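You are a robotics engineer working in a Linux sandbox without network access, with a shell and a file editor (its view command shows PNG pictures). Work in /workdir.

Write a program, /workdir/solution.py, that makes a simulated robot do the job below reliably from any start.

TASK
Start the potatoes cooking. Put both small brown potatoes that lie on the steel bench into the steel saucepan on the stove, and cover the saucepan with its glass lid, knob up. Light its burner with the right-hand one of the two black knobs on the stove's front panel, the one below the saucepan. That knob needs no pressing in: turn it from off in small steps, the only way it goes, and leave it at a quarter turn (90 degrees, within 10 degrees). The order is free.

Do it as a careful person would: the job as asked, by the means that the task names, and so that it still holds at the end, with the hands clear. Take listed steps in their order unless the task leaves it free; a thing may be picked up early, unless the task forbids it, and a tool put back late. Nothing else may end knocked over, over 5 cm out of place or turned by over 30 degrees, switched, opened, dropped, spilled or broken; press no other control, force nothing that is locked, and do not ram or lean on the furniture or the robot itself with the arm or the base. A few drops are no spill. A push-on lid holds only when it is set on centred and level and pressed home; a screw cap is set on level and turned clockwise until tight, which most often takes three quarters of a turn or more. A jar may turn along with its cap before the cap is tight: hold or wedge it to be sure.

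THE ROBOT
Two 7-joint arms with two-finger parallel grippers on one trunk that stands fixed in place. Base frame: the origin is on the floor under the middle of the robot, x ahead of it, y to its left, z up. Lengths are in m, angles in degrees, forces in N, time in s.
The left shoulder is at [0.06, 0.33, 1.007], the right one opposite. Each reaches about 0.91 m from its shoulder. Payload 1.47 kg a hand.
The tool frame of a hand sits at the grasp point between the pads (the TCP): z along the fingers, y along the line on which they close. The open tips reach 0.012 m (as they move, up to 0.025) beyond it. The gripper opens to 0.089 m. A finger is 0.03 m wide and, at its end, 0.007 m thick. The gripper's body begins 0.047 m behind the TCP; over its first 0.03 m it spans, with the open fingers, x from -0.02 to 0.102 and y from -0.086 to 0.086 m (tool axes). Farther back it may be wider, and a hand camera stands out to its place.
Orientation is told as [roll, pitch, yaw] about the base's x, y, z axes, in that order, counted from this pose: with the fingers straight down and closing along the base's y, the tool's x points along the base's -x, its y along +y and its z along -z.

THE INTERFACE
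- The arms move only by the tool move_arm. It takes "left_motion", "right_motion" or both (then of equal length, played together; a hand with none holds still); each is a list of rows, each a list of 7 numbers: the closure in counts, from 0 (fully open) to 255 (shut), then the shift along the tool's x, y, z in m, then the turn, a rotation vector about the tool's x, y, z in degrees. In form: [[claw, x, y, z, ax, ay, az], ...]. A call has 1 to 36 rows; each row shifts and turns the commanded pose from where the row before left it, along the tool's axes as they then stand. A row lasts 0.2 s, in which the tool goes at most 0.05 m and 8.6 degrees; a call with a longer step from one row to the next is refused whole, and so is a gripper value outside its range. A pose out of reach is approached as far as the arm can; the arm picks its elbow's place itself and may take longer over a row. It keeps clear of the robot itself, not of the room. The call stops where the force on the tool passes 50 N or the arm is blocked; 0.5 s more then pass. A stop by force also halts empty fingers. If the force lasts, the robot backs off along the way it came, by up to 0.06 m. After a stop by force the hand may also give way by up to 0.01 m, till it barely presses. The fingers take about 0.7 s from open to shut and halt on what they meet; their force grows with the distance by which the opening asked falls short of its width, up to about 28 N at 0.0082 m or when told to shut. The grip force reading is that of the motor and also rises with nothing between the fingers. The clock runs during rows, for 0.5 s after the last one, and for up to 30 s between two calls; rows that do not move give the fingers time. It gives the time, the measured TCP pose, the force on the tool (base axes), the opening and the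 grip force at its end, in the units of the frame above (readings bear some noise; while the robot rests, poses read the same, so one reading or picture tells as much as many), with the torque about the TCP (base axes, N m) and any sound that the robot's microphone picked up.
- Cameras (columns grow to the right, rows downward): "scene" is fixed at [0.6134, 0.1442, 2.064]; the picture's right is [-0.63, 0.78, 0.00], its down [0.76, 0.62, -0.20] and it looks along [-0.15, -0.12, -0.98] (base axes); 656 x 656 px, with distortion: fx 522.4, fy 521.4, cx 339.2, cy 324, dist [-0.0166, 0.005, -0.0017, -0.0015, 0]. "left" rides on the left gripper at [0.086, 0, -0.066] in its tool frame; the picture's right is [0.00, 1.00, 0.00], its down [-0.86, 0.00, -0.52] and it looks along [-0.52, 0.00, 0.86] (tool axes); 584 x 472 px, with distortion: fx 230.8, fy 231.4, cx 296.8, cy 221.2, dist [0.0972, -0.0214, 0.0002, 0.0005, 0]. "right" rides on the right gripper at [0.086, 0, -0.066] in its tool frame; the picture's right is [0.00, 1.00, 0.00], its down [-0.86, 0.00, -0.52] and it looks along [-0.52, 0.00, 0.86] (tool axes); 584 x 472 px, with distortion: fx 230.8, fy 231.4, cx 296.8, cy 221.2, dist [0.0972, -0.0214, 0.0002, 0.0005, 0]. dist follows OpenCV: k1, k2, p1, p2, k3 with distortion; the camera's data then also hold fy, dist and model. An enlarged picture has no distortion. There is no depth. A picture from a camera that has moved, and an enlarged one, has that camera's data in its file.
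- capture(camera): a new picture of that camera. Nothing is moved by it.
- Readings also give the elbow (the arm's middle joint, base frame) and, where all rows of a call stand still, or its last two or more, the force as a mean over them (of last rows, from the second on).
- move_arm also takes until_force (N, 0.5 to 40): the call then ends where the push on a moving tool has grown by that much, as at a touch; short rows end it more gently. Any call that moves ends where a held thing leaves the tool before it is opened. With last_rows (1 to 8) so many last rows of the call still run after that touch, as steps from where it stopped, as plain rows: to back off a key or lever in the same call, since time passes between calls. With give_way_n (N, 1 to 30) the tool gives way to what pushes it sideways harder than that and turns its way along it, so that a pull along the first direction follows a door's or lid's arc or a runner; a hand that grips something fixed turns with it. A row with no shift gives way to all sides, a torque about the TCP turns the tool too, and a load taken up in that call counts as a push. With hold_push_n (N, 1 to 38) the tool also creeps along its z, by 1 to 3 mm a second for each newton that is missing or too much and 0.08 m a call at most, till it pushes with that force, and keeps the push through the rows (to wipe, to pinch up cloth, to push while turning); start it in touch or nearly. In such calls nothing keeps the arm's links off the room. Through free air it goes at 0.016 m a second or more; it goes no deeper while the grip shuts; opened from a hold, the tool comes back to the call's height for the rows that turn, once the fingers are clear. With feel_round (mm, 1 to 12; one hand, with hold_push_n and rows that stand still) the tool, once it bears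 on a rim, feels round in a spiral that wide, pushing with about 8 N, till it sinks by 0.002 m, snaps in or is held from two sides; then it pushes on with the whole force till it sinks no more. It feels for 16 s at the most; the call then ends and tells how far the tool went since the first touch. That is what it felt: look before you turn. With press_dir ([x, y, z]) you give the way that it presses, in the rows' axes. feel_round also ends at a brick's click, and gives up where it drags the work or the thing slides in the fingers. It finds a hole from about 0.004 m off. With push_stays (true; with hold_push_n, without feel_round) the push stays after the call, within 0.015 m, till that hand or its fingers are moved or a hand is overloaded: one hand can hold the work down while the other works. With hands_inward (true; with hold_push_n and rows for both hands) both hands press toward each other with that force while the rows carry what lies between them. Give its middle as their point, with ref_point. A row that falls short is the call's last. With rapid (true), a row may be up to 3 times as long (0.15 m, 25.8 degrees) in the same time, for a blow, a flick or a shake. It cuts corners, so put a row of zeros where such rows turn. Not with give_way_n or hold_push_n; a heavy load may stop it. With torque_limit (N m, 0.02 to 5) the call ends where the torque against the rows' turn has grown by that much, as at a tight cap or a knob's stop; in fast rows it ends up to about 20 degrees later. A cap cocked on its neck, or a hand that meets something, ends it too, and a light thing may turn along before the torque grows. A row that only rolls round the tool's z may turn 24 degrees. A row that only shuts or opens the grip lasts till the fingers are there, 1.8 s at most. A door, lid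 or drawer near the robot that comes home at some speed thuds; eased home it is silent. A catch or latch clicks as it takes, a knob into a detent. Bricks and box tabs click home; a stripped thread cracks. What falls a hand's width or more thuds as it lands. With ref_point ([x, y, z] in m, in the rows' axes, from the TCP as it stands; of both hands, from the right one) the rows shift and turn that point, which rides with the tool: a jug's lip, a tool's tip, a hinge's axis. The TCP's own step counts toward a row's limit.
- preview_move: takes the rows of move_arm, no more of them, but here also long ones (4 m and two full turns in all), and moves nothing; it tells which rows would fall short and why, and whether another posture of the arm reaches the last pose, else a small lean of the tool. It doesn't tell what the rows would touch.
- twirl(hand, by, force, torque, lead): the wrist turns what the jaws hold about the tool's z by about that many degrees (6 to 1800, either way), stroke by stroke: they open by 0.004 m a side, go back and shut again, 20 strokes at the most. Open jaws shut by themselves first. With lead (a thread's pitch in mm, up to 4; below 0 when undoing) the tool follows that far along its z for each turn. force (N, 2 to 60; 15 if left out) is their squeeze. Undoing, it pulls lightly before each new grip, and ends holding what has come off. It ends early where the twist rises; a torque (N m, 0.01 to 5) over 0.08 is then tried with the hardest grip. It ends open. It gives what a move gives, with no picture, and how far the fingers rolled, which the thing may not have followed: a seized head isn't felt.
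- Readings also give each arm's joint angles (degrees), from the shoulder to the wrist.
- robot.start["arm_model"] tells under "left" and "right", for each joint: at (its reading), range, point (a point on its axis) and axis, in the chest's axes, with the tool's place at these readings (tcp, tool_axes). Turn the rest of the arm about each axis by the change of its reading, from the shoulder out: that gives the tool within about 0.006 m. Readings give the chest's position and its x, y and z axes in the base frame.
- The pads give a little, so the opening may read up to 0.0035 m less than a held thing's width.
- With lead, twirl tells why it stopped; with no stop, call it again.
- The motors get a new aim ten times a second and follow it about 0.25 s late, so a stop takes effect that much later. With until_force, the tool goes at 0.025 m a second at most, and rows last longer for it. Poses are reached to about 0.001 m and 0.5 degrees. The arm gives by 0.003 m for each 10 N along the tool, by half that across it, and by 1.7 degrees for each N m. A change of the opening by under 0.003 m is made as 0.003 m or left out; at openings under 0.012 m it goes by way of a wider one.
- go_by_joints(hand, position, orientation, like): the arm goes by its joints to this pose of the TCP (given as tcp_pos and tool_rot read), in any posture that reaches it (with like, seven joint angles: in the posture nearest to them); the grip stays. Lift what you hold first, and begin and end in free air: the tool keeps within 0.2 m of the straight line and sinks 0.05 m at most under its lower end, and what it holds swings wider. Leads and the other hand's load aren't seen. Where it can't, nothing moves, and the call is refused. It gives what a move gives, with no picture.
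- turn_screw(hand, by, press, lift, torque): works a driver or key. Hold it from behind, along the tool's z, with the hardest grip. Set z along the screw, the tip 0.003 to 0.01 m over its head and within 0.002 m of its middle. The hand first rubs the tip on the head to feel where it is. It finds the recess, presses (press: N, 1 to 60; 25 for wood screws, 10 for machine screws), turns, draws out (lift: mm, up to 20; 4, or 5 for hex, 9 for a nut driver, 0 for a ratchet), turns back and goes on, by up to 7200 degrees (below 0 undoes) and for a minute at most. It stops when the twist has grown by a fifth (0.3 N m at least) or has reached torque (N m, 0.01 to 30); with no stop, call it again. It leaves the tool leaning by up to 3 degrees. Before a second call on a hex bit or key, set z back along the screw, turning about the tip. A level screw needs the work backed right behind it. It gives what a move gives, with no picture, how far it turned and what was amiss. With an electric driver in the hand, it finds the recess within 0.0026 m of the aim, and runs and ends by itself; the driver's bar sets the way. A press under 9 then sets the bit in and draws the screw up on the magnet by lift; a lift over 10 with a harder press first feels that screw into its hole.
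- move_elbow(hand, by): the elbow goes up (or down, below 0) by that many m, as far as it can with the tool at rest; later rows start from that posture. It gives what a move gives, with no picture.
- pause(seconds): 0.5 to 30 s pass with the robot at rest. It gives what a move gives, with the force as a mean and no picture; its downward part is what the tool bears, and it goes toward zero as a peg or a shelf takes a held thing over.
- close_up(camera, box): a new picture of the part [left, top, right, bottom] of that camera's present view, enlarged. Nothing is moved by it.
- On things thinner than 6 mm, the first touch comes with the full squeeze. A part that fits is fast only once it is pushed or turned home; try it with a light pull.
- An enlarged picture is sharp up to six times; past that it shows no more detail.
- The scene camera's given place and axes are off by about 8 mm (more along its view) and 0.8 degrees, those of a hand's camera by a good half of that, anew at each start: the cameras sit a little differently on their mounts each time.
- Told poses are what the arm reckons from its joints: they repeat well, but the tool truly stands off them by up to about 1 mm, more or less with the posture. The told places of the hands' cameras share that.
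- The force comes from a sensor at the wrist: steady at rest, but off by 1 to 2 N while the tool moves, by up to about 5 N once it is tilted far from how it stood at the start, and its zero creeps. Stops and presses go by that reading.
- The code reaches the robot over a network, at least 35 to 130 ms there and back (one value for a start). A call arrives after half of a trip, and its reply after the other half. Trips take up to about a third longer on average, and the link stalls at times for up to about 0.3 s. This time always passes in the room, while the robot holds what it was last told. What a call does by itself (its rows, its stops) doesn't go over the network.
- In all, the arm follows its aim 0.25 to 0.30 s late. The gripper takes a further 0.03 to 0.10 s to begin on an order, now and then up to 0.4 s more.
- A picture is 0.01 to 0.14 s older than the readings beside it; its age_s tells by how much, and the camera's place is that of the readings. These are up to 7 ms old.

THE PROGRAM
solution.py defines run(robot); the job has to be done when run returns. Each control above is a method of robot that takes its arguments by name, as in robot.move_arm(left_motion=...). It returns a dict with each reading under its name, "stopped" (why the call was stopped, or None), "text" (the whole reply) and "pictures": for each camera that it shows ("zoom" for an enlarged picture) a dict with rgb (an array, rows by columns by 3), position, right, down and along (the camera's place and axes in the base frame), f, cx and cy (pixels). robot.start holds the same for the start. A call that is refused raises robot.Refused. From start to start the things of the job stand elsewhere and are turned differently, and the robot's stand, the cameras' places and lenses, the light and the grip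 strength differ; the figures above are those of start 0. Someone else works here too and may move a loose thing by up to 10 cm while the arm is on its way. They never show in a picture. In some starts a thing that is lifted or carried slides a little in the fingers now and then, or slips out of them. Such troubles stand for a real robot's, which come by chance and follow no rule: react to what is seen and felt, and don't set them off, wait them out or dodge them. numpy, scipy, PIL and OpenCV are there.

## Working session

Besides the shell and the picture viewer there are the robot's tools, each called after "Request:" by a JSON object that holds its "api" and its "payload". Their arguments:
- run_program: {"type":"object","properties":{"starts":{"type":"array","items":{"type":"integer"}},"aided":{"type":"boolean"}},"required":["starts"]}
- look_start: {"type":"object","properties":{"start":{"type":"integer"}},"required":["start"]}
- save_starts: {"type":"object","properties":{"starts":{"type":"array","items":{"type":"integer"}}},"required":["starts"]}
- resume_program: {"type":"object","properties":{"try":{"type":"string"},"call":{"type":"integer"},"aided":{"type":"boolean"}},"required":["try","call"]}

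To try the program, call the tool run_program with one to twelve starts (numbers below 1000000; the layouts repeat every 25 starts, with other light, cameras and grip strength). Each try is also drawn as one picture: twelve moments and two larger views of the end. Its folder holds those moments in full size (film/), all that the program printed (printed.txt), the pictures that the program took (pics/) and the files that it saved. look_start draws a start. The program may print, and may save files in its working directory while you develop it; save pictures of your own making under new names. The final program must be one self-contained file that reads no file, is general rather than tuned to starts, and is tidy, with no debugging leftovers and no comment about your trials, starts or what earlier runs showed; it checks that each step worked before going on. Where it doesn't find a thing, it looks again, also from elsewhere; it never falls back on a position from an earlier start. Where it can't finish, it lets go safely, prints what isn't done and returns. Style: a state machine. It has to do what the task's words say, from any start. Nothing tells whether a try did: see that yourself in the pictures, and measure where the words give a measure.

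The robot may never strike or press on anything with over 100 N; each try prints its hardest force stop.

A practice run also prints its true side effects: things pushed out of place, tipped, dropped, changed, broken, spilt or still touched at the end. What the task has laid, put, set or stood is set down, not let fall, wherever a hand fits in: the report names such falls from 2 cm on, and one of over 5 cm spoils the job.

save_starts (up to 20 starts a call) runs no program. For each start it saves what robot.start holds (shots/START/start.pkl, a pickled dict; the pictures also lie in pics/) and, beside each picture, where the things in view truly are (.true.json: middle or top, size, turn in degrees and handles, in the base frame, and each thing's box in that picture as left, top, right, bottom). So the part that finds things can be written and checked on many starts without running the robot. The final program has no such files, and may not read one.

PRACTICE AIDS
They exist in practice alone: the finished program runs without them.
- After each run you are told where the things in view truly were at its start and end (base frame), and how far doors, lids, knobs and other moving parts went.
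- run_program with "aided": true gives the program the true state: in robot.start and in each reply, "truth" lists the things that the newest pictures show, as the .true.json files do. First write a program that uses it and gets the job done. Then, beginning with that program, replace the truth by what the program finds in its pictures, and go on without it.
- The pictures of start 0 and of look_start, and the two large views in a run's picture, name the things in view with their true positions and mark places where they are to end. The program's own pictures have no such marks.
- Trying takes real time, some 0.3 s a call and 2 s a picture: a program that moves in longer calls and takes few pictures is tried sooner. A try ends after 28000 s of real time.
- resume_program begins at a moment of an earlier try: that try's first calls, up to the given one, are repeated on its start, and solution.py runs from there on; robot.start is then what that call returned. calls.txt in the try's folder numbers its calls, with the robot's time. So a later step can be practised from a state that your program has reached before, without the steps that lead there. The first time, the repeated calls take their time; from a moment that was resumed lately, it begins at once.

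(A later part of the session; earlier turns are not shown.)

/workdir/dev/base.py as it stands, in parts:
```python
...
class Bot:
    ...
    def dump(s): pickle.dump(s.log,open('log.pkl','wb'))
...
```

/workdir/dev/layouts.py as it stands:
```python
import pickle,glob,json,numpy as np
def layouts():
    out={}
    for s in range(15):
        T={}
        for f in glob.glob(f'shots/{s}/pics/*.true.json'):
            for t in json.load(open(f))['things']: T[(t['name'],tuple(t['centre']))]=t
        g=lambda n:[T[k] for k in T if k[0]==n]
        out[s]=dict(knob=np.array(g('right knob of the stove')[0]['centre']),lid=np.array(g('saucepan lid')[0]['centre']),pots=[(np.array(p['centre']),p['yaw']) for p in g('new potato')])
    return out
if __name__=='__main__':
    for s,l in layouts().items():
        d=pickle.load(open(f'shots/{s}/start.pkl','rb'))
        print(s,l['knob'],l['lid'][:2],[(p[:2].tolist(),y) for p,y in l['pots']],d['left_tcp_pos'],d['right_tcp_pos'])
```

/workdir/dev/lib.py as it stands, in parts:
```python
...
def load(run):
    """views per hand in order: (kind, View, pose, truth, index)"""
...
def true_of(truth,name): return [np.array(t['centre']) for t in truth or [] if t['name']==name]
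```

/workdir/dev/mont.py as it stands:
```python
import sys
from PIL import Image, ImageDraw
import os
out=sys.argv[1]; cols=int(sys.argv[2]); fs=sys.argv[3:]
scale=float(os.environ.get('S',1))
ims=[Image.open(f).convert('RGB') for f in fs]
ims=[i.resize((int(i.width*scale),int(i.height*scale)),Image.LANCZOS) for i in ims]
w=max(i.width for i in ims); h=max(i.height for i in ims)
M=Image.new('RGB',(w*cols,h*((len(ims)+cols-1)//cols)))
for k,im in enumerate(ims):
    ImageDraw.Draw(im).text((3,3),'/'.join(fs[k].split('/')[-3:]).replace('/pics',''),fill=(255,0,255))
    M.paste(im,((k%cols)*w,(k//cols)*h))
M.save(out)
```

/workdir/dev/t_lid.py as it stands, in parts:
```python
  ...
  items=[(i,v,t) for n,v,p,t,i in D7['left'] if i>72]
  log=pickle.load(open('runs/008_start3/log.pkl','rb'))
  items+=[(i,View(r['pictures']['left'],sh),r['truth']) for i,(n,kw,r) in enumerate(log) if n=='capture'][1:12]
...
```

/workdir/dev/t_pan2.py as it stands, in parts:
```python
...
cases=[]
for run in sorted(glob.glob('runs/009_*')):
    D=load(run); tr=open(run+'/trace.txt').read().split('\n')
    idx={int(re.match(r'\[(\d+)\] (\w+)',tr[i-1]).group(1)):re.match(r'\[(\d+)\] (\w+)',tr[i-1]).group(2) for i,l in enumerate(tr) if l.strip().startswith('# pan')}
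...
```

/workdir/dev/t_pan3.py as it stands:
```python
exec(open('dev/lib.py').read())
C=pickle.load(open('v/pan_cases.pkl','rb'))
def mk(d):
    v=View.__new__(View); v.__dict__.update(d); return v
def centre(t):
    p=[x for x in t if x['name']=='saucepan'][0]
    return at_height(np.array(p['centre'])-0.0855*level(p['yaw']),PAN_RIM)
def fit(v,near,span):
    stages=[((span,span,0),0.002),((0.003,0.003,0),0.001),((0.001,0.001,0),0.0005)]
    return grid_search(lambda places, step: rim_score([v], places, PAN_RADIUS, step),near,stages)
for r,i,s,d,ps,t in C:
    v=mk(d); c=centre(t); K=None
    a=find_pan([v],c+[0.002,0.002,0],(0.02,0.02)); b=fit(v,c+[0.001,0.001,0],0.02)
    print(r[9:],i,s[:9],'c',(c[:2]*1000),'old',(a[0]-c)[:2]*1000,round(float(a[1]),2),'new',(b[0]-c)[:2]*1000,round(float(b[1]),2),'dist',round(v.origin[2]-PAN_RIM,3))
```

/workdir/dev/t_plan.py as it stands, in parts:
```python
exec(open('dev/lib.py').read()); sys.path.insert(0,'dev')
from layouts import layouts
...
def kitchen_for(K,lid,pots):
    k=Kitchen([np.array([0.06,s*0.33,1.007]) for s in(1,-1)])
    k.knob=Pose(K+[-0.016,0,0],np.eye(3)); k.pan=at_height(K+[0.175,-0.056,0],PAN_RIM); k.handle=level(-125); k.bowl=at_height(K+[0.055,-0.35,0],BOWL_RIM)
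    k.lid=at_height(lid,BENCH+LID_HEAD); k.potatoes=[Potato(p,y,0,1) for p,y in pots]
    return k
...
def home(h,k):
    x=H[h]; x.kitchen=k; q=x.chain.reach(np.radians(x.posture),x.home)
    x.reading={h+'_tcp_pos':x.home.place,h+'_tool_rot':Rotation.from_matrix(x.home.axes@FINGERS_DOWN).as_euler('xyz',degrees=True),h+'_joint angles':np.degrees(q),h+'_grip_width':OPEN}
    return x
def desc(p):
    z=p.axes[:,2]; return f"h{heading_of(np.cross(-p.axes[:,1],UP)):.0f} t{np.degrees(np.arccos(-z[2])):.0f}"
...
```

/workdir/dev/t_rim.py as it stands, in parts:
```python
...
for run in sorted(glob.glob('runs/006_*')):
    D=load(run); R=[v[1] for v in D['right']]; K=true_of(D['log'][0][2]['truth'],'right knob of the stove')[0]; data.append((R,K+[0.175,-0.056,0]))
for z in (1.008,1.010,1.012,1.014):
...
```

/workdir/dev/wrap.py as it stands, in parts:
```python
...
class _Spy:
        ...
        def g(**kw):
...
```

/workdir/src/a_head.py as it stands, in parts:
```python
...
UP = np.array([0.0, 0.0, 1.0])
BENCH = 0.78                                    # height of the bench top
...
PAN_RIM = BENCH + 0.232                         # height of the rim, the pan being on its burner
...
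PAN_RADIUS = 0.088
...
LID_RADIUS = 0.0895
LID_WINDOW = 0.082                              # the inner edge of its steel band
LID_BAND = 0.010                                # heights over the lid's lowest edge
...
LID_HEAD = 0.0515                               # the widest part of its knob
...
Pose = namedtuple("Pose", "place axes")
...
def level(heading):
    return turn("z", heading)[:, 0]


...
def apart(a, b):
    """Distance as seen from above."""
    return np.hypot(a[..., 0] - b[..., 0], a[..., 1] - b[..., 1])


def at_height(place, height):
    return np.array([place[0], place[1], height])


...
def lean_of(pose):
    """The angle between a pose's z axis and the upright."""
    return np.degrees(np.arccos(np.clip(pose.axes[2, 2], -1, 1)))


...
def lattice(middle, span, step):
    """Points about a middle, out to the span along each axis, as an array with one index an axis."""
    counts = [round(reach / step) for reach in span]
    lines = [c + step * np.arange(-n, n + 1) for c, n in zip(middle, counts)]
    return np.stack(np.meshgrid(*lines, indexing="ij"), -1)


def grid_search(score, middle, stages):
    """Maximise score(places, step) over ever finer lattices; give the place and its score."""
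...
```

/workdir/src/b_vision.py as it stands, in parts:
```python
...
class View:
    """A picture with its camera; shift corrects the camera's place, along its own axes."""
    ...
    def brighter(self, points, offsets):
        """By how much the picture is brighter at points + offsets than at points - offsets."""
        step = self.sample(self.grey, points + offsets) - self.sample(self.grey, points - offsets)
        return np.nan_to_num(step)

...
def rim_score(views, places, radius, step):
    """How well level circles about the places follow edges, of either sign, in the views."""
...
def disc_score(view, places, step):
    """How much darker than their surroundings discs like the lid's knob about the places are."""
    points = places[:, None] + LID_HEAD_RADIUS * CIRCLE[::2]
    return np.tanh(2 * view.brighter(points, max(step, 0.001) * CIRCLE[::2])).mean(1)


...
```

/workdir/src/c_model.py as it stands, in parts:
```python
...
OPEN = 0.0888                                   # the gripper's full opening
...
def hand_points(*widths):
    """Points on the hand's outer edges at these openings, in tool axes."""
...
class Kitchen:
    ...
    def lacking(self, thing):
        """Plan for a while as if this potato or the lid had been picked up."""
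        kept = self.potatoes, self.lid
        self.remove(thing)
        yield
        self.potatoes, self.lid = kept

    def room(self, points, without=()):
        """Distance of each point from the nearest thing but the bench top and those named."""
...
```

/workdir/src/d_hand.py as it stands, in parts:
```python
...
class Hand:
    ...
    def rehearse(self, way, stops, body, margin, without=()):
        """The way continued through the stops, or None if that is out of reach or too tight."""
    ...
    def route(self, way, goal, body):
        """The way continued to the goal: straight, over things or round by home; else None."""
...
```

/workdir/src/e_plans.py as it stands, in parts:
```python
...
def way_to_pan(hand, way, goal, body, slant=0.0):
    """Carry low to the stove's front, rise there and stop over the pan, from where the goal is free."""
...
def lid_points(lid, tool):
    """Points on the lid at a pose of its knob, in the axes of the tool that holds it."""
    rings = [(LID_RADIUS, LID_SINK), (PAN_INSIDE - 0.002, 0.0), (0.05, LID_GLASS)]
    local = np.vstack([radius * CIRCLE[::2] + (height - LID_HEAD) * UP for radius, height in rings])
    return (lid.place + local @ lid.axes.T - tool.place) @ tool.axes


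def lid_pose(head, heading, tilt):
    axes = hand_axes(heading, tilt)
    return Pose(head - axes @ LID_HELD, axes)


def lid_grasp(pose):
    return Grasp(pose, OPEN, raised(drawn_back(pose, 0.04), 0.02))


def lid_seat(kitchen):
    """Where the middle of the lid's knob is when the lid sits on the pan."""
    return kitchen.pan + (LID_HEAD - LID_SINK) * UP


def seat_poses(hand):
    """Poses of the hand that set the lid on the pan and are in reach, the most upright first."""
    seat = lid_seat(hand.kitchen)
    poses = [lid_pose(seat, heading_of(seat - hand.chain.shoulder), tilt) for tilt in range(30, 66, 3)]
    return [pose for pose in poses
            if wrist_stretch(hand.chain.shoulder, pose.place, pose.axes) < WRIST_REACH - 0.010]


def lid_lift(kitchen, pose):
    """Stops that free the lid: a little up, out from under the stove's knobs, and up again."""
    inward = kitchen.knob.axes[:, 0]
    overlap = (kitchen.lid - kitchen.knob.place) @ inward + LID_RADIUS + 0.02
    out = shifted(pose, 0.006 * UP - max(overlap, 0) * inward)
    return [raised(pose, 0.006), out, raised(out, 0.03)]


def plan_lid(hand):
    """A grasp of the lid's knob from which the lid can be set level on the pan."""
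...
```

View /workdir/v/a.png

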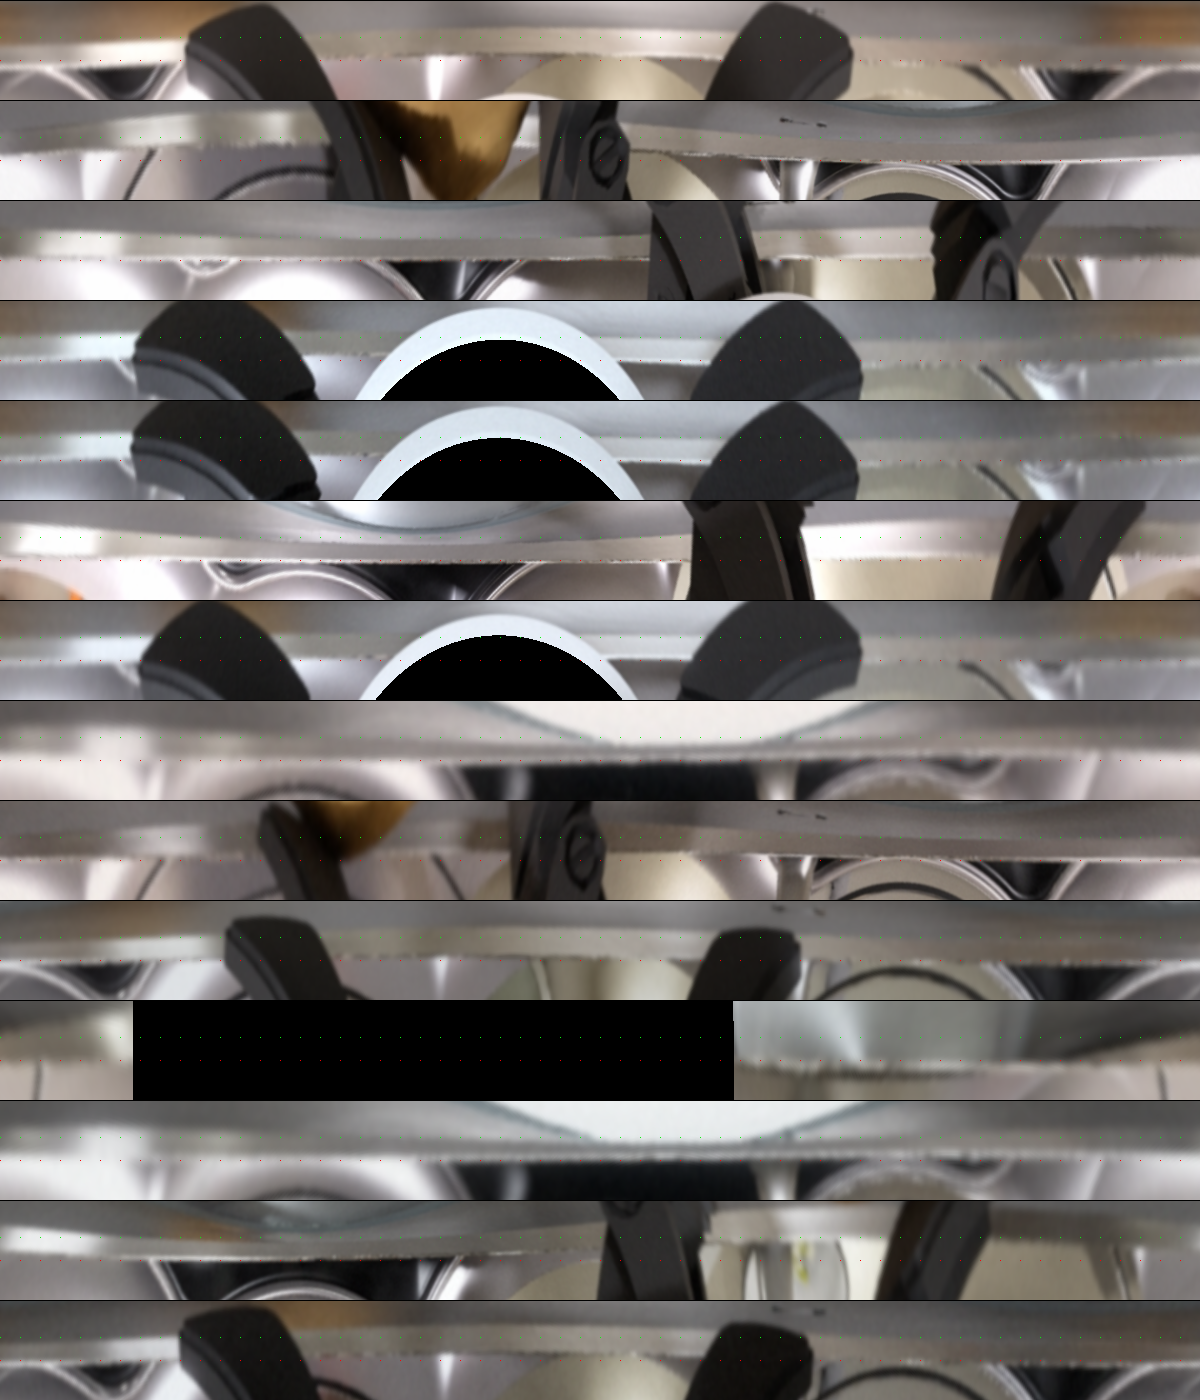

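```bash
cd /workdir; cat > dev/t_pan5.py <<'EOF'
exec(open('dev/t_pan3.py').read().split('for r,i,s')[0])
def rs(view,places,radius,gap,gain,N):
    Cc=np.array([level(a) for a in np.arange(0,360,360/N)])
    pts=places[:,None]+radius*Cc
    a=np.tanh(gain*abs(view.brighter(pts,gap*Cc))); b=np.tanh(gain*abs(view.brighter(pts,gap*np.cross(UP,Cc))))
    return (a-b).mean(1)
def rs2(view,places,radius,gap,gain,N):
    # signed, smoothed along the arc before abs
    Cc=np.array([level(a) for a in np.arange(0,360,360/N)])
    pts=places[:,None]+radius*Cc
    a=np.tanh(gain*view.brighter(pts,gap*Cc)).reshape(len(places),-1,4).mean(2); b=np.tanh(gain*abs(view.brighter(pts,gap*np.cross(UP,Cc))))
    return abs(a).mean(1)-b.mean(1)
def rs3(view,places,radius,gap,gain,N):
    Cc=np.array([level(a) for a in np.arange(0,360,360/N)])
    pts=places[:,None]+radius*Cc
    a=abs(view.brighter(pts,gap*Cc)); b=abs(view.brighter(pts,gap*np.cross(UP,Cc)))
    return (np.maximum(a-2*b,0)/(a+gain)).mean(1)
variants={'cur':lambda v,p:rs(v,p,.088,.001,4,60),
 'g8':lambda v,p:rs(v,p,.088,.001,8,120),
 'two':lambda v,p:rs(v,p,.088,.001,6,120)+rs(v,p,.0805,.001,6,120),
 'two2':lambda v,p:rs2(v,p,.088,.001,8,120)+rs2(v,p,.0805,.001,8,120),
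 'o':lambda v,p:rs3(v,p,.088,.001,.1,120),
 'o2':lambda v,p:rs3(v,p,.088,.001,.1,120)+rs3(v,p,.0805,.001,.1,120),
 'o2b':lambda v,p:rs3(v,p,.088,.001,.05,120)+rs3(v,p,.0795,.001,.05,120),
}
res={k:[] for k in variants}
for r,i,s,d,ps,t in C:
    v=mk(d); c=centre(t)+[-0.001,-0.002,0]
    P=lattice(c,(0.025,0.025,0),0.001).reshape(-1,3); near=apart(P,c)<0.0045; far=apart(P,c)>0.007
    for k,f in variants.items():
        sc=f(v,P); j=np.flatnonzero(near)[sc[near].argmax()]
        res[k].append([sc[j],sc[far].max(),np.median(sc),*(P[j]-c)[:2]*1000])
np.set_printoptions(precision=2)
for k,x in res.items():
    x=np.array(x); ratio=(x[:,0]-x[:,2])/(x[:,1]-x[:,2])
    print(k,'peak',np.percentile(x[:,0],[0,10,50]),'spur',np.percentile(x[:,1],[50,90,100]),'ratio',np.sort(ratio)[[0,1,2,5,10,25]],'err',x[:,3:].mean(0),x[:,3:].std(0))
EOF
python3 dev/t_pan5.py
```

```text
cur peak [0.23 0.24 0.31] spur [0.21 0.33 0.37] ratio [1.14 1.18 1.2  1.28 1.38 1.65] err [ 0.04 -0.76] [1.26 1.3 ]
g8 peak [0.23 0.29 0.34] spur [0.26 0.41 0.45] ratio [0.79 0.97 1.13 1.16 1.28 1.6 ] err [-0.18 -0.54] [1.23 1.3 ]
two peak [0.38 0.5  0.64] spur [0.46 0.72 0.76] ratio [0.89 0.91 0.93 0.98 1.28 1.9 ] err [-0.04 -0.52] [1.48 1.6 ]
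two2 peak [0.25 0.36 0.55] spur [0.34 0.69 0.74] ratio [0.88 0.91 0.93 1.09 1.26 1.84] err [ 0.06 -0.42] [1.55 1.31]
o peak [0.21 0.24 0.3 ] spur [0.21 0.3  0.34] ratio [1.1  1.22 1.29 1.35 1.47 1.76] err [ 0.06 -0.74] [1.24 1.26]
o2 peak [0.31 0.48 0.55] spur [0.43 0.59 0.64] ratio [0.87 0.9  0.91 0.95 1.33 1.92] err [ 0.02 -0.66] [1.44 1.39]
o2b peak [0.37 0.55 0.66] spur [0.51 0.71 0.76] ratio [0.74 1.04 1.09 1.19 1.46 1.67] err [ 0.18 -0.42] [1.29 1.73]
```

```bash
cd /workdir; cat > dev/t_pan6.py <<'EOF'
exec(open('dev/lib.py').read())
import os
if not os.path.exists('v/rough.pkl'):
    out=[]
    for run in sorted(glob.glob('runs/009_*'))+['runs/008_start3']:
        D=load(run); tr=open(run+'/trace.txt').read().split('\n')
        ids=[int(l[1:l.index(']')]) for l in tr if 'find_pan capture' in l]
        V={i:(v,t) for n,v,ps,t,i in D['right']}
        K=true_of(D['log'][0][2]['truth'],'right knob of the stove')[0]
        for j in range(0,len(ids)-2,3): out.append((run,[V[i][0].__dict__ for i in ids[j:j+2]],at_height(K+[0.175,-0.056,0],PAN_RIM)))
    pickle.dump(out,open('v/rough.pkl','wb'))
def mk(d):
    v=View.__new__(View); v.__dict__.update(d); return v
np.set_printoptions(precision=2)
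for run,ds,c in pickle.load(open('v/rough.pkl','rb')):
    views=[mk(d) for d in ds]; s=run
    for step,gap in((0.005,0.005),(0.003,0.003),(0.003,0.002)):
        P=lattice(at_height((0.72,-0.05),PAN_RIM),(0.2,0.3,0),step).reshape(-1,3); t0=time.time()
        sc=np.concatenate([rim_score(views,p,PAN_RADIUS,gap) for p in np.array_split(P,4)]); near=apart(P,c)<0.012; far=apart(P,c)>0.025
        s+=f' | {sc[near].max():.2f} {sc[far].max():.2f} {(P[far][sc[far].argmax()]-c)[:2]} {time.time()-t0:.1f}s'
    print(s)
EOF
python3 dev/t_pan6.py; grep -n "find_pan" runs/009_start5/trace.txt | cut -c1-100; P=runs/009_start5/pics; ls $P | head -20 | tr '\n' ' '; cat dev/t_plan.py
```

```text
5:[4] find_pan go r t13.1 p[0.4505 -0.1502 1.1395] r[-0.1 39.9 -160.0] q[58 -42 -24 137 -35 46 31] F
6:[5] find_pan capture
7:[6] find_pan mo r t15.7 p[0.5 -0.0991 1.1697] r[0.1 62.1 -169.9] q[38 -29 -7 136 -63 24 68] F[0.0 
8:[7] find_pan capture
9:[8] find_pan mo r t22.0 p[0.6735 -0.372 1.1218] r[0.1 50.1 -160.0] q[86 -36 -82 114 -31 26 -7] F[0
10:[9] find_pan capture
12:[10] find_pan mo r t26.3 p[0.4491 -0.15 1.1403] r[-0.1 40.0 -160.2] q[57 -42 -23 137 -34 46 30] F
13:[11] find_pan capture
14:[12] find_pan mo r t28.2 p[0.5201 -0.2603 1.2001] r[0.0 62.1 -145.1] q[66 -59 -49 137 -40 28 0] F
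15:[13] find_pan capture
16:[14] find_pan mo r t33.1 p[0.6594 -0.0455 1.122] r[-0.2 50.2 -160.0] q[86 12 -63 108 16 17 -5] F[
17:[15] find_pan capture
000_left.json 000_left.png 000_right.json 000_right.png 000_scene.json 000_scene.png 002_left.json 002_left.png 006_right.json 006_right.png 009_right.json 009_right.png 012_right.json 012_right.png 014_right.json 014_right.png 017_right.json 017_right.png 019_right.json 019_right.png exec(open('dev/lib.py').read()); sys.path.insert(0,'dev')
from layouts import layouts
np.set_printoptions(precision=3, suppress=True, linewidth=220)
d=pickle.load(open('shots/3/start.pkl','rb'))
class Rb: start=d
def kitchen_for(K,lid,pots):
    k=Kitchen([np.array([0.06,s*0.33,1.007]) for s in(1,-1)])
    k.knob=Pose(K+[-0.016,0,0],np.eye(3)); k.pan=at_height(K+[0.175,-0.056,0],PAN_RIM); k.handle=level(-125); k.bowl=at_height(K+[0.055,-0.35,0],BOWL_RIM)
    k.lid=at_height(lid,BENCH+LID_HEAD); k.potatoes=[Potato(p,y,0,1) for p,y in pots]
    return k
H={h:Hand(Rb,h,None) for h in('left','right')}
def home(h,k):
    x=H[h]; x.kitchen=k; q=x.chain.reach(np.radians(x.posture),x.home)
    x.reading={h+'_tcp_pos':x.home.place,h+'_tool_rot':Rotation.from_matrix(x.home.axes@FINGERS_DOWN).as_euler('xyz',degrees=True),h+'_joint angles':np.degrees(q),h+'_grip_width':OPEN}
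    return x
def desc(p):
    z=p.axes[:,2]; return f"h{heading_of(np.cross(-p.axes[:,1],UP)):.0f} t{np.degrees(np.arccos(-z[2])):.0f}"
if __name__=='__main__':
  for s,l in layouts().items():
    if len(sys.argv)>1 and str(s) not in sys.argv: continue
    k=kitchen_for(l['knob'],l['lid'],l['pots']); R=home('right',k); out=f"{s:2d} K{l['knob'][:2]}"
    for pot in list(k.potatoes):
        t0=time.time()
        try: g=plan_potato(R,pot)
        except Trouble: out+=' FAIL'; continue
        out+=f" | {desc(g.pose)} tw{(heading_of(np.cross(-g.pose.axes[:,1],UP))-pot.heading+90)%180-90:.0f} o{g.opening:.3f} held{((pot.place-g.pose.place)@g.pose.axes*1000).round()} room{k.room(g.pose.place+hand_points(g.opening,0.04)@g.pose.axes.T,[id(pot)]).min()*1000:.0f} {time.time()-t0:.1f}s"
    print(out)Traceback (most recent call last):
  File "/workdir/dev/t_pan6.py", line 6, in <module>
    D=load(run); tr=open(run+'/trace.txt').read().split('\n')
  File "<string>", line 10, in load
KeyError: 'right'
```

```bash
cd /workdir; sed -i "s/+\['runs\/008_start3'\]//" dev/t_pan6.py; python3 dev/t_pan6.py; P=runs/009_start5/pics; S=1 python3 dev/mont.py v/a.png 3 $P/006_right.png $P/009_right.png $P/012_right.png
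```

```text
runs/009_start0 | 0.30 0.27 [-0.02 -0.34] 0.7s | 0.27 0.24 [-0.02 -0.34] 2.2s | 0.23 0.22 [-0.01 -0.34] 2.4s
runs/009_start10 | 0.34 0.26 [-0.11 -0.02] 0.7s | 0.32 0.23 [-0.12 -0.01] 1.8s | 0.27 0.22 [-0.12 -0.  ] 1.7s
runs/009_start4 | 0.35 0.27 [-0.12 -0.  ] 0.5s | 0.32 0.26 [-0.12 -0.01] 1.6s | 0.27 0.23 [-0.12 -0.01] 1.5s
runs/009_start5 | 0.30 0.31 [ 0.02 -0.33] 0.5s | 0.30 0.26 [ 0.01 -0.34] 1.5s | 0.27 0.23 [ 0.01 -0.34] 1.4s
runs/009_start5 | 0.26 0.22 [-0.1  -0.04] 0.5s | 0.25 0.21 [-0.1  -0.05] 1.5s | 0.23 0.19 [-0.1  -0.06] 1.5s
runs/009_start6 | 0.34 0.27 [-0.12 -0.02] 0.5s | 0.28 0.25 [-0.12 -0.02] 1.6s | 0.25 0.22 [-0.11 -0.02] 1.8s
runs/009_start9 | 0.49 0.29 [-0.08 -0.02] 0.5s | 0.40 0.28 [-0.08 -0.02] 1.4s | 0.38 0.26 [-0.08 -0.02] 1.6s
```

View /workdir/v/a.png

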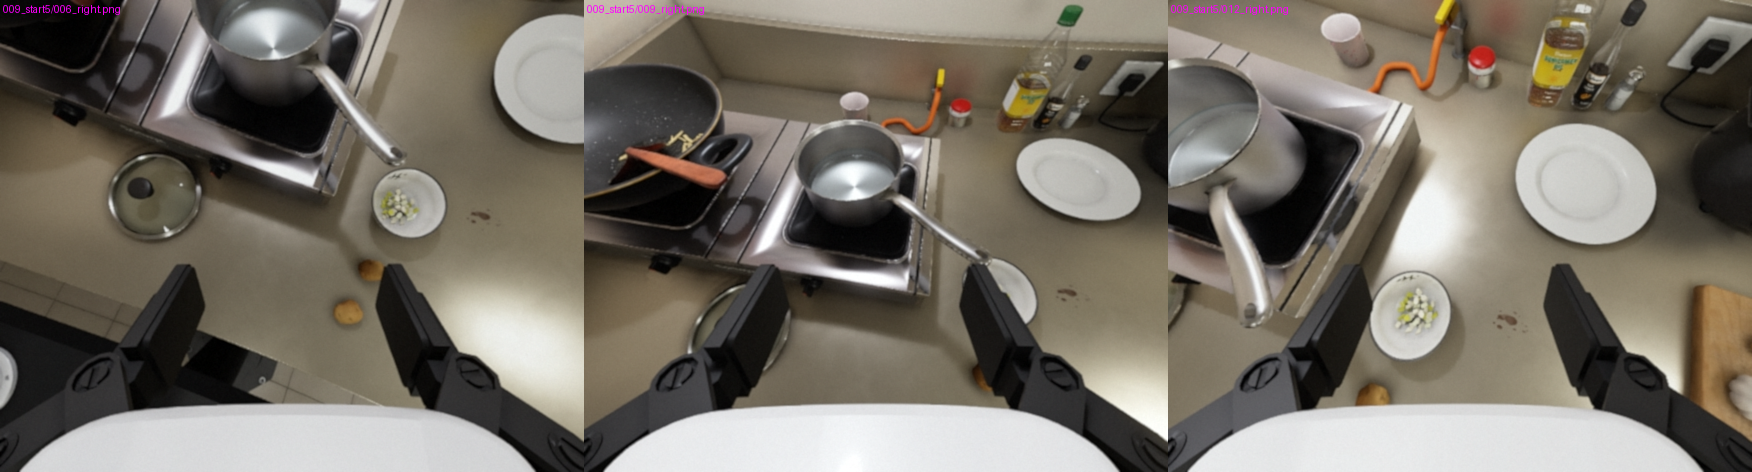

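```bash
cd /workdir; cat > dev/t_lidplan.py <<'EOF'
exec(open('dev/t_plan.py').read().split("if __name__")[0])
for s,l in layouts().items():
    if len(sys.argv)>1 and str(s) not in sys.argv: continue
    k=kitchen_for(l['knob'],l['lid'],[]); L=home('left',k); t0=time.time()
    try: g=plan_lid(L); r=desc(g.pose)
    except Trouble: r='FAIL'
    print(s,'K',l['knob'][:2],'lid-K',(l['lid']-l['knob'])[:2],r,f'{time.time()-t0:.1f}s')
    if r=='FAIL':
        for goal in seat_poses(L)[:3]:
            load = lid_points(Pose(lid_seat(k), np.eye(3)), goal); out=[]
            for heading in range(-105,120,15):
                grasp = lid_grasp(lid_pose(k.lid, heading, 180 - lean_of(goal)))
                w1 = L.route(L.here, grasp.hover, hand_points(OPEN))
                w2 = L.rehearse(w1, [grasp.pose], hand_points(OPEN, 0.04), 0.008, ["lid"])
                w3 = L.rehearse(w2, lid_lift(k, grasp.pose), hand_points(0.04), 0.008, ["lid"])
                with k.lacking(k.lid):
                    w4= w3 and way_to_pan(L, w3, goal, np.vstack([hand_points(0.04), load]))
                    rm= L.room(w3.stops[-1],np.vstack([hand_points(0.04), load])) if w3 else 0
                out.append(f'{heading}:{sum(map(bool,(w1,w2,w3,w4)))}({rm*1000:.0f})')
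            print('   ',desc(goal),' '.join(out))
EOF
python3 dev/t_lidplan.py; grep -n "lid" runs/009_start5/trace.txt | cut -c1-170 | head -30
```

```text
0 K [0.625 0.05 ] lid-K [-0.123  0.415] h-30 t39 0.6s
1 K [ 0.575 -0.05 ] lid-K [-0.14   0.351] h45 t42 5.2s
2 K [0.525 0.   ] lid-K [-0.114  0.413] h-30 t30 0.6s
3 K [0.575 0.   ] lid-K [-0.135  0.254] h-45 t36 1.7s
4 K [ 0.625 -0.05 ] lid-K [-0.134  0.289] h30 t54 3.6s
5 K [0.575 0.05 ] lid-K [-0.085  0.115] h-30 t30 0.4s
6 K [0.625 0.   ] lid-K [-0.173  0.202] h-60 t45 1.8s
7 K [0.525 0.05 ] lid-K [-0.099  0.381] h-30 t30 0.4s
8 K [0.575 0.   ] lid-K [-0.093  0.105] h-30 t36 0.4s
9 K [0.525 0.   ] lid-K [-0.191  0.442] h-45 t30 0.9s
10 K [ 0.625 -0.05 ] lid-K [-0.1    0.395] h30 t54 3.1s
11 K [ 0.575 -0.05 ] lid-K [-0.116  0.207] h-45 t42 0.8s
12 K [0.575 0.05 ] lid-K [-0.086  0.116] h-30 t30 0.4s
13 K [0.575 0.   ] lid-K [-0.123  0.206] h-45 t36 1.2s
14 K [0.525 0.05 ] lid-K [-0.139  0.442] h-30 t30 0.5s
3:      # lid [0.582  0.048  0.8315] 0.6278845
90:[71] find_lid mo l t160.3 p[0.4195 0.2706 1.1506] r[-0.2 34.9 169.8] q[8 -48 1 140 2 54 -2] F[0.5 -0.7 -0.7] T[0.09 0.01 0.06] w0.0887 
91:[72] find_lid capture
92:      # lid [0.58   0.05   0.8315] 0.61108327
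93:[73] find_lid capture
94:      # lid [0.58   0.05   0.8315] 0.6155301
95:[74] find_lid capture
96:      # lid [0.58   0.05   0.8315] 0.60494673
97:[75] find_lid capture
98:      # lid [0.582  0.05   0.8315] 0.61093664
99:[76] find_lid capture
100:      # lid [0.58   0.05   0.8315] 0.6063125
101:[77] find_lid capture
102:      # lid [0.58   0.05   0.8315] 0.6069914
103:[78] find_lid capture
104:      # lid [0.58   0.05   0.8315] 0.6139519
105:[79] find_lid capture
106:      # lid [0.58   0.05   0.8315] 0.61239594
107:[80] find_lid capture
108:      # lid [0.58   0.05   0.8315] 0.60938686
109:[81] find_lid capture
```

```bash
cd /workdir; grep -n "# lid" runs/009_start9/trace.txt | head -3; S=1 python3 dev/mont.py v/a.png 3 runs/009_start5/pics/002_left.png runs/009_start9/pics/002_left.png runs/009_start0/pics/002_left.png
```

```text
3:      # lid [0.528  0.     0.8315] 0.68386775
86:      # lid [0.528  0.004  0.8315] 0.67956537
88:      # lid [0.528  0.002  0.8315] 0.6674882
```

View /workdir/v/a.png

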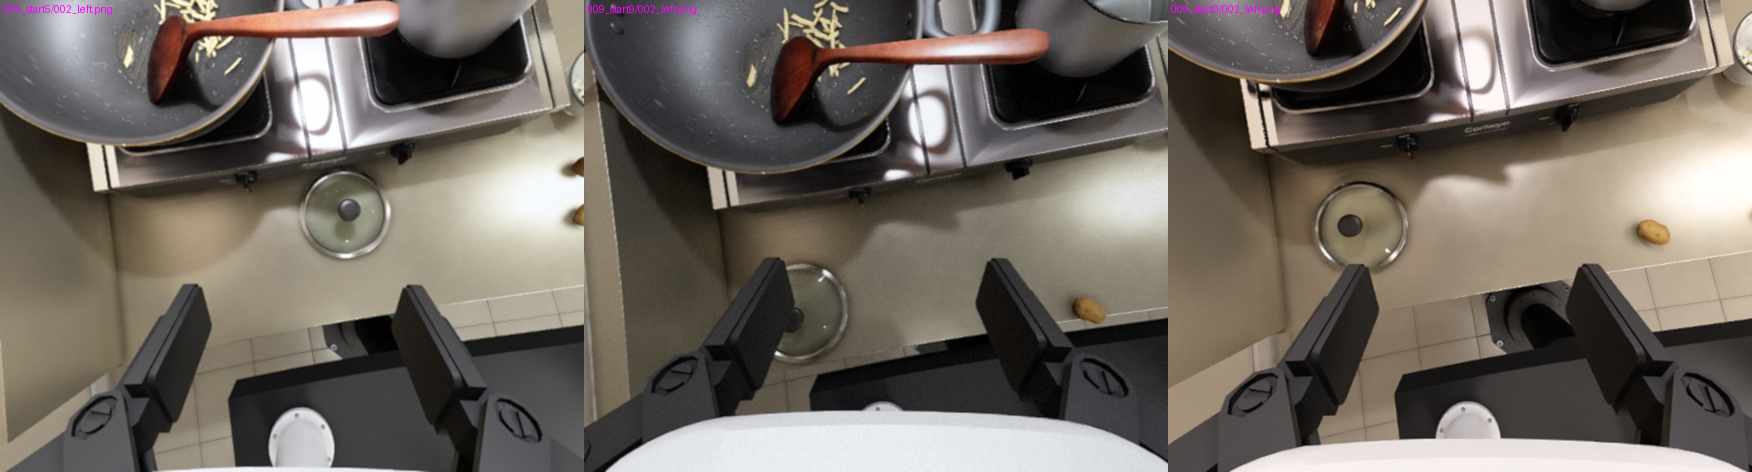

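```bash
cd /workdir; cat > dev/t_lid2.py <<'EOF'
exec(open('dev/lib.py').read())
import os
if not os.path.exists('v/lidv.pkl'):
    out=[]
    for run in sorted(glob.glob('runs/009_*'))+sorted(glob.glob('runs/006_*')):
        D=load(run); T=D['log'][0][2]['truth']; lid=true_of(T,'saucepan lid'); n0=0
        for n,v,ps,t,i in D['left']:
            tl=true_of(t,'saucepan lid') or lid
            if n=='capture' and ps.place[2]>1.05 and ps.place[0]<0.6 and n0<3 and tl and tl[0][2]<0.83: out.append((run,i,v.__dict__,tl[0])); n0+=1
    pickle.dump(out,open('v/lidv.pkl','wb'))
def mk(d):
    v=View.__new__(View); v.__dict__.update(d); return v
def band_score(view,places,step):
    below=places-(LID_HEAD-LID_BAND)*UP
    return sum(rim_score([view],below,r,step) for r in (LID_RADIUS,LID_WINDOW))
def peaks(values,count):
    top=values==cv2.dilate(values.astype(np.float32),np.ones((7,7),np.uint8))
    idx=np.flatnonzero(top); return idx[np.argsort(-values.ravel()[idx])][:count]
np.set_printoptions(precision=2)
for run,i,d,tl in pickle.load(open('v/lidv.pkl','rb')):
    v=mk(d); t0=time.time()
    G=lattice(at_height((0.47,-0.03),BENCH+LID_HEAD),(0.29,0.63,0),0.005)[:,:,0]; P=G.reshape(-1,3)
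    ds=disc_score(v,P,0.005).astype(np.float32)
    c=[]
    for j in peaks(ds.reshape(G.shape[:2]),12):
        p,sc=grid_search(lambda pl,st:disc_score(v,pl,st)+band_score(v,pl,st),P[j],[((0.006,0.006,0),0.0015)])
        c.append((apart(p,tl),disc_score(v,p[None],0.0015)[0],band_score(v,p[None],0.0015)[0]))
    c=np.array(c); good=c[c[:,0]<0.015]; bad=c[c[:,0]>0.015]
    print(run[5:],i,'true',good[:1]*[1000,1,1],'worst band',bad[bad[:,2].argmax()][1:],'worst min',bad[:,1:].min(1).max().round(2),f'{time.time()-t0:.1f}s')
EOF
python3 dev/t_lid2.py
```

```text
009_start0 2 true [[4.53 0.67 0.73]] worst band [0.3  0.09] worst min 0.09 0.3s
009_start0 107 true [[4.53 0.68 0.72]] worst band [0.3 0.1] worst min 0.1 0.3s
009_start10 2 true [[1.5  0.73 0.81]] worst band [0.44 0.11] worst min 0.11 0.3s
009_start4 2 true [[0.71 0.56 0.85]] worst band [0.3  0.13] worst min 0.13 0.4s
009_start5 2 true [] worst band [0.34 0.15] worst min 0.15 0.3s
009_start5 72 true [] worst band [0.35 0.15] worst min 0.15 0.3s
009_start5 73 true [] worst band [0.32 0.18] worst min 0.18 0.3s
009_start6 2 true [[2.92 0.5  0.71]] worst band [0.35 0.16] worst min 0.16 0.3s
009_start6 141 true [[2.92 0.51 0.71]] worst band [0.37 0.17] worst min 0.17 0.3s
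009_start9 2 true [] worst band [0.33 0.16] worst min 0.16 0.3s
009_start9 66 true [] worst band [0.3  0.16] worst min 0.16 0.3s
009_start9 67 true [] worst band [0.33 0.17] worst min 0.17 0.4s
006_start0 2 true [[4.53 0.7  0.72]] worst band [0.32 0.09] worst min 0.09 0.3s
006_start0 4 true [[3.04 0.5  0.74]] worst band [0.27 0.28] worst min 0.27 0.4s
006_start1 2 true [[6.5  0.4  0.67]] worst band [0.42 0.19] worst min 0.19 0.4s
006_start1 4 true [[7.11 0.4  0.74]] worst band [0.42 0.13] worst min 0.13 0.4s
006_start10 2 true [[2.12 0.74 0.85]] worst band [0.32 0.12] worst min 0.12 0.4s
006_start10 5 true [[1.5  0.66 0.95]] worst band [0.26 0.22] worst min 0.22 0.3s
006_start11 2 true [[2.5  0.58 0.82]] worst band [0.4  0.15] worst min 0.15 0.3s
006_start11 4 true [[3.81 0.66 0.72]] worst band [0.33 0.1 ] worst min 0.1 0.3s
006_start2 2 true [[3.2  0.77 0.65]] worst band [0.32 0.15] worst min 0.15 0.3s
006_start2 4 true [[3.2  0.63 0.78]] worst band [0.46 0.1 ] worst min 0.1 0.3s
006_start5 2 true [] worst band [0.33 0.15] worst min 0.15 0.3s
006_start5 4 true [[1.5  0.57 0.64]] worst band [0.37 0.09] worst min 0.09 0.3s
006_start7 2 true [[3.91 0.62 0.73]] worst band [0.35 0.19] worst min 0.19 0.3s
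006_start7 5 true [[3.54 0.65 0.81]] worst band [0.42 0.14] worst min 0.14 0.3s
006_start9 2 true [] worst band [0.37 0.12] worst min 0.12 0.3s
006_start9 4 true [[2.5  0.51 0.59]] worst band [0.46 0.12] worst min 0.12 0.3s
```

```bash
cd /workdir; cat > dev/t_lid3.py <<'EOF'
exec(open('dev/t_lid2.py').read().split('np.set_printoptions(precision=2)')[0])
np.set_printoptions(precision=2)
for run,i,d,tl in pickle.load(open('v/lidv.pkl','rb')):
    v=mk(d); t0=time.time()
    G=lattice(at_height((0.47,-0.03),BENCH+LID_HEAD),(0.29,0.63,0),0.005)[:,:,0]; P=G.reshape(-1,3)
    ds=disc_score(v,P,0.005); bs=band_score(v,P,0.005); sc=bs+0.5*ds
    near=apart(P,tl)<0.015
    p,s=grid_search(lambda pl,st:0.5*disc_score(v,pl,st)+band_score(v,pl,st),P[sc.argmax()],[((0.006,0.006,0),0.0015)])
    print(run[5:],i,f'coarse true {sc[near].max():.2f} false {sc[~near].max():.2f}; fine {s:.2f} err {apart(p,tl)*1000:.0f}',f'{time.time()-t0:.1f}s')
EOF
python3 dev/t_lid3.py
```

```text
009_start0 2 coarse true 1.23 false 0.78; fine 1.05 err 5 2.5s
009_start0 107 coarse true 1.22 false 0.76; fine 1.06 err 4 1.9s
009_start10 2 coarse true 1.16 false 0.79; fine 1.17 err 2 2.1s
009_start4 2 coarse true 1.43 false 1.01; fine 1.14 err 1 2.0s
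009_start5 2 coarse true 1.03 false 0.75; fine 0.95 err 0 2.0s
009_start5 72 coarse true 0.96 false 0.77; fine 0.93 err 0 2.0s
009_start5 73 coarse true 0.97 false 0.76; fine 0.92 err 0 2.0s
009_start6 2 coarse true 1.23 false 0.89; fine 0.94 err 3 2.0s
009_start6 141 coarse true 1.23 false 0.91; fine 0.95 err 2 2.0s
009_start9 2 coarse true 0.83 false 0.72; fine 0.65 err 2 2.0s
009_start9 66 coarse true 0.86 false 0.67; fine 0.64 err 1 2.4s
009_start9 67 coarse true 0.89 false 0.67; fine 0.65 err 1 2.1s
006_start0 2 coarse true 1.24 false 0.78; fine 1.06 err 4 2.2s
006_start0 4 coarse true 1.09 false 0.76; fine 0.99 err 3 2.1s
006_start1 2 coarse true 1.08 false 0.81; fine 0.87 err 6 2.0s
006_start1 4 coarse true 1.23 false 0.90; fine 0.94 err 7 2.1s
006_start10 2 coarse true 1.18 false 0.77; fine 1.22 err 2 1.9s
006_start10 5 coarse true 1.34 false 0.79; fine 1.28 err 2 1.9s
006_start11 2 coarse true 1.24 false 0.98; fine 1.11 err 3 1.8s
006_start11 4 coarse true 1.16 false 0.96; fine 1.06 err 4 1.8s
006_start2 2 coarse true 1.21 false 0.85; fine 1.04 err 4 2.0s
006_start2 4 coarse true 1.28 false 0.85; fine 1.10 err 3 2.3s
006_start5 2 coarse true 1.02 false 0.75; fine 0.94 err 0 2.8s
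006_start5 4 coarse true 1.03 false 0.90; fine 0.94 err 2 3.0s
006_start7 2 coarse true 0.99 false 0.72; fine 1.04 err 4 3.2s
006_start7 5 coarse true 1.11 false 0.78; fine 1.13 err 4 2.9s
006_start9 2 coarse true 0.86 false 0.68; fine 0.66 err 2 2.4s
006_start9 4 coarse true 1.22 false 0.86; fine 0.87 err 1 2.2s
```

```bash
cd /workdir; grep -n -B6 -A2 "take_potato capture" runs/009_start4/trace.txt | cut -c1-190 | head -40; grep -n "STOP" runs/009_start4/trace.txt | cut -c1-420; cat runs/009_start4/printed.txt
```

```text
25-[19] find_potato mo r t36.8 p[0.4503 -0.1495 1.1406] r[0.4 39.9 -160.0] q[48 -39 -17 138 -27 43 25] F[0.1 0.0 -0.1] T[0.0 0.04 0.01] w0.0889 
26-[20] approach_potato mo r t44.7 p[0.5642 -0.0088 0.8634] r[-0.2 30.0 164.1] q[41 22 -3 112 -42 34 87] F[0.0 0.1 -0.2] T[0.0 0.02 0.01] w0.0889 
27-[21] approach_potato capture
28-      # seen [(array([ 0.5984, -0.0206]), 110, 0.58)]
29-[22] take_potato mo r t45.8 p[0.564 -0.0102 0.8632] r[-0.3 30.0 164.1] q[40 22 -3 112 -43 34 87] F[0.1 0.0 -0.1] T[0.02 0.04 0.01] w0.0889 
30-[23] take_potato mo r t49.0 p[0.5935 -0.0186 0.812] r[-0.3 30.0 164.1] q[41 31 -8 109 -44 28 88] F[0.0 0.1 -0.1] T[0.01 0.03 0.0] w0.0889 
31:[24] take_potato capture
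32-      # seen []
33-[25] make_safe mo r t51.1 p[0.5686 -0.011 0.8579] r[-0.3 30.0 164.2] q[42 23 -6 112 -42 33 86] F[0.0 0.1 0.0] T[0.01 0.04 0.0] w0.0889 
--
40-[30] find_potato mo r t61.4 p[0.4499 -0.1501 1.1389] r[0.0 40.0 -160.0] q[47 -40 -16 138 -26 43 24] F[0.0 0.2 -0.2] T[-0.01 0.02 0.01] w0.0889 
41-[31] approach_potato mo r t70.3 p[0.5645 -0.0088 0.8631] r[-0.1 30.0 163.1] q[39 22 -1 112 -43 36 88] F[0.0 0.1 -0.2] T[0.01 0.03 0.01] w0.0889 
42-[32] approach_potato capture
43-      # seen [(array([ 0.5979, -0.0208]), 109, 0.57)]
44-[33] take_potato mo r t71.4 p[0.564 -0.0107 0.8634] r[-0.1 30.1 163.2] q[39 22 -1 112 -44 36 88] F[-0.1 0.2 -0.1] T[0.0 0.03 0.0] w0.0889 
45-[34] take_potato mo r t75.5 p[0.592 -0.0184 0.8116] r[-0.1 30.1 163.2] q[40 31 -6 108 -45 29 90] F[-0.1 0.1 -0.1] T[0.01 0.02 0.01] w0.0889 
46:[35] take_potato capture
47-      # seen []
48-[36] make_safe mo r t77.5 p[0.5664 -0.0104 0.8579] r[-0.1 30.0 163.2] q[41 23 -4 112 -42 34 88] F[-0.1 0.2 -0.3] T[0.0 0.01 0.0] w0.0889 
--
55-[41] find_potato mo r t86.9 p[0.4488 -0.1499 1.1394] r[0.0 39.9 -160.2] q[47 -39 -16 138 -25 43 24] F[0.0 0.1 -0.1] T[-0.01 0.03 0.0] w0.0889 
56-[42] approach_potato mo r t95.9 p[0.5639 -0.0083 0.8634] r[-0.1 30.0 163.3] q[38 22 0 112 -44 36 89] F[-0.1 0.1 -0.1] T[0.01 0.02 0.0] w0.0889 
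57-[43] approach_potato capture
58-      # seen [(array([ 0.5983, -0.0208]), 110, 0.58)]
59-[44] take_potato mo r t97.0 p[0.5636 -0.009 0.8633] r[-0.1 30.0 163.3] q[38 22 0 112 -44 36 89] F[0.1 0.3 -0.1] T[-0.01 0.03 -0.02] w0.0889 
60-[45] take_potato mo r t100.2 p[0.5931 -0.0186 0.8114] r[-0.1 30.0 163.2] q[39 31 -5 108 -45 30 90] F[0.1 0.4 -0.2] T[-0.03 0.04 -0.02] w0.0889 
61:[46] take_potato capture
62-      # seen []
63-[47] make_safe mo r t102.3 p[0.5676 -0.0102 0.8573] r[-0.1 30.0 163.3] q[40 23 -3 111 -43 35 88] F[0.1 0.2 -0.1] T[0.0 0.04 0.01] w0.0889 
--
71-[53] find_potato go r t112.9 p[0.4502 -0.1509 1.1402] r[0.2 40.0 -159.6] q[58 -42 -24 137 -35 46 30] F[0.1 0.1 -0.2] T[0.0 0.02 0.03] w0.0889 
72-[54] approach_potato mo r t121.7 p[0.5639 -0.0099 0.8646] r[0.2 29.9 165.2] q[54 23 -17 113 -34 31 81] F[0.1 0.1 0.0] T[0.0 0.04 -0.01] w0.0889 
73-[55] approach_potato capture
74-      # seen [(array([ 0.598 , -0.0206]), 109, 0.58)]
75-[56] take_potato mo r t122.7 p[0.5639 -0.0111 0.8646] r[0.2 29.9 165.2] q[54 22 -18 113 -34 31 81] F[0.1 0.1 -0.2] T[0.01 0.04 0.0] w0.0889 
76-[57] take_potato mo r t126.0 p[0.5927 -0.0195 0.8128] r[0.2 29.9 165.1] q[51 31 -18 110 -35 25 81] F[-0.1 0.3 0.0] T[-0.02 0.02 -0.01] w0.0889 
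77:[58] take_potato capture
78-      # seen []
79-[59] make_safe mo r t128.1 p[0.5684 -0.0127 0.8599] r[0.2 29.8 165.2] q[53 23 -17 113 -34 31 81] F[-0.1 0.1 -0.2] T[0.0 0.02 0.0] w0.0889 
--
96:[72] carry_potato mo r t157.4 p[0.5669 -0.0215 0.8998] r[-4.1 36.2 154.3] q[46 18 -8 114 -49 38 100] F[0.1 0.3 -0.1] T[0.0 0.05 -0.01] w0.0 STOP stopped in row 3 (right hand): the held thing left the tool; the commanded pose is now the measured one
122:[92] take_potato mo r t203.7 p[0.5706 -0.034 0.844] r[-0.3 40.1 174.0] q[30 21 4 119 -77 26 107] F[0.2 0.4 0.2] T[-0.02 0.08 -0.02] w0.0 STOP stopped in row 5 (right hand): the held thing left the tool; the commanded pose is now the measured one
182:[138] make_safe mo r t315.3 p[0.48 -0.1197 0.8135] r[20.4 14.2 -105.8] q[67 10 -37 149 10 -1 -50] F[0.3 0.1 0.0] T[-0.02 0.06 0.01] w0.0396 STOP stopped in row 7 (right hand): the force on the tool changed by as much as was asked; the commanded pose now lies on the row's line, as far along as the tool got
take_potato: the potato is no longer there
take_potato: the potato is no longer there
take_potato: the potato is no longer there
take_potato: the potato is no longer there
carry_potato: the right arm was stopped: stopped in row 3 (right hand): the held thing left the tool; the commanded pose is now the measured one
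take_potato: the right arm was stopped: stopped in row 5 (right hand): the held thing left the tool; the commanded pose is now the measured one
release_potato: the saucepan does not show where it should
sight_pan: the saucepan does not show where it should
sight_pan: the saucepan does not show where it should
sight_pan: the saucepan does not show where it should
sight_pan: the saucepan does not show where it should
sight_pan: the saucepan does not show where it should
Not done: lid, knob
```

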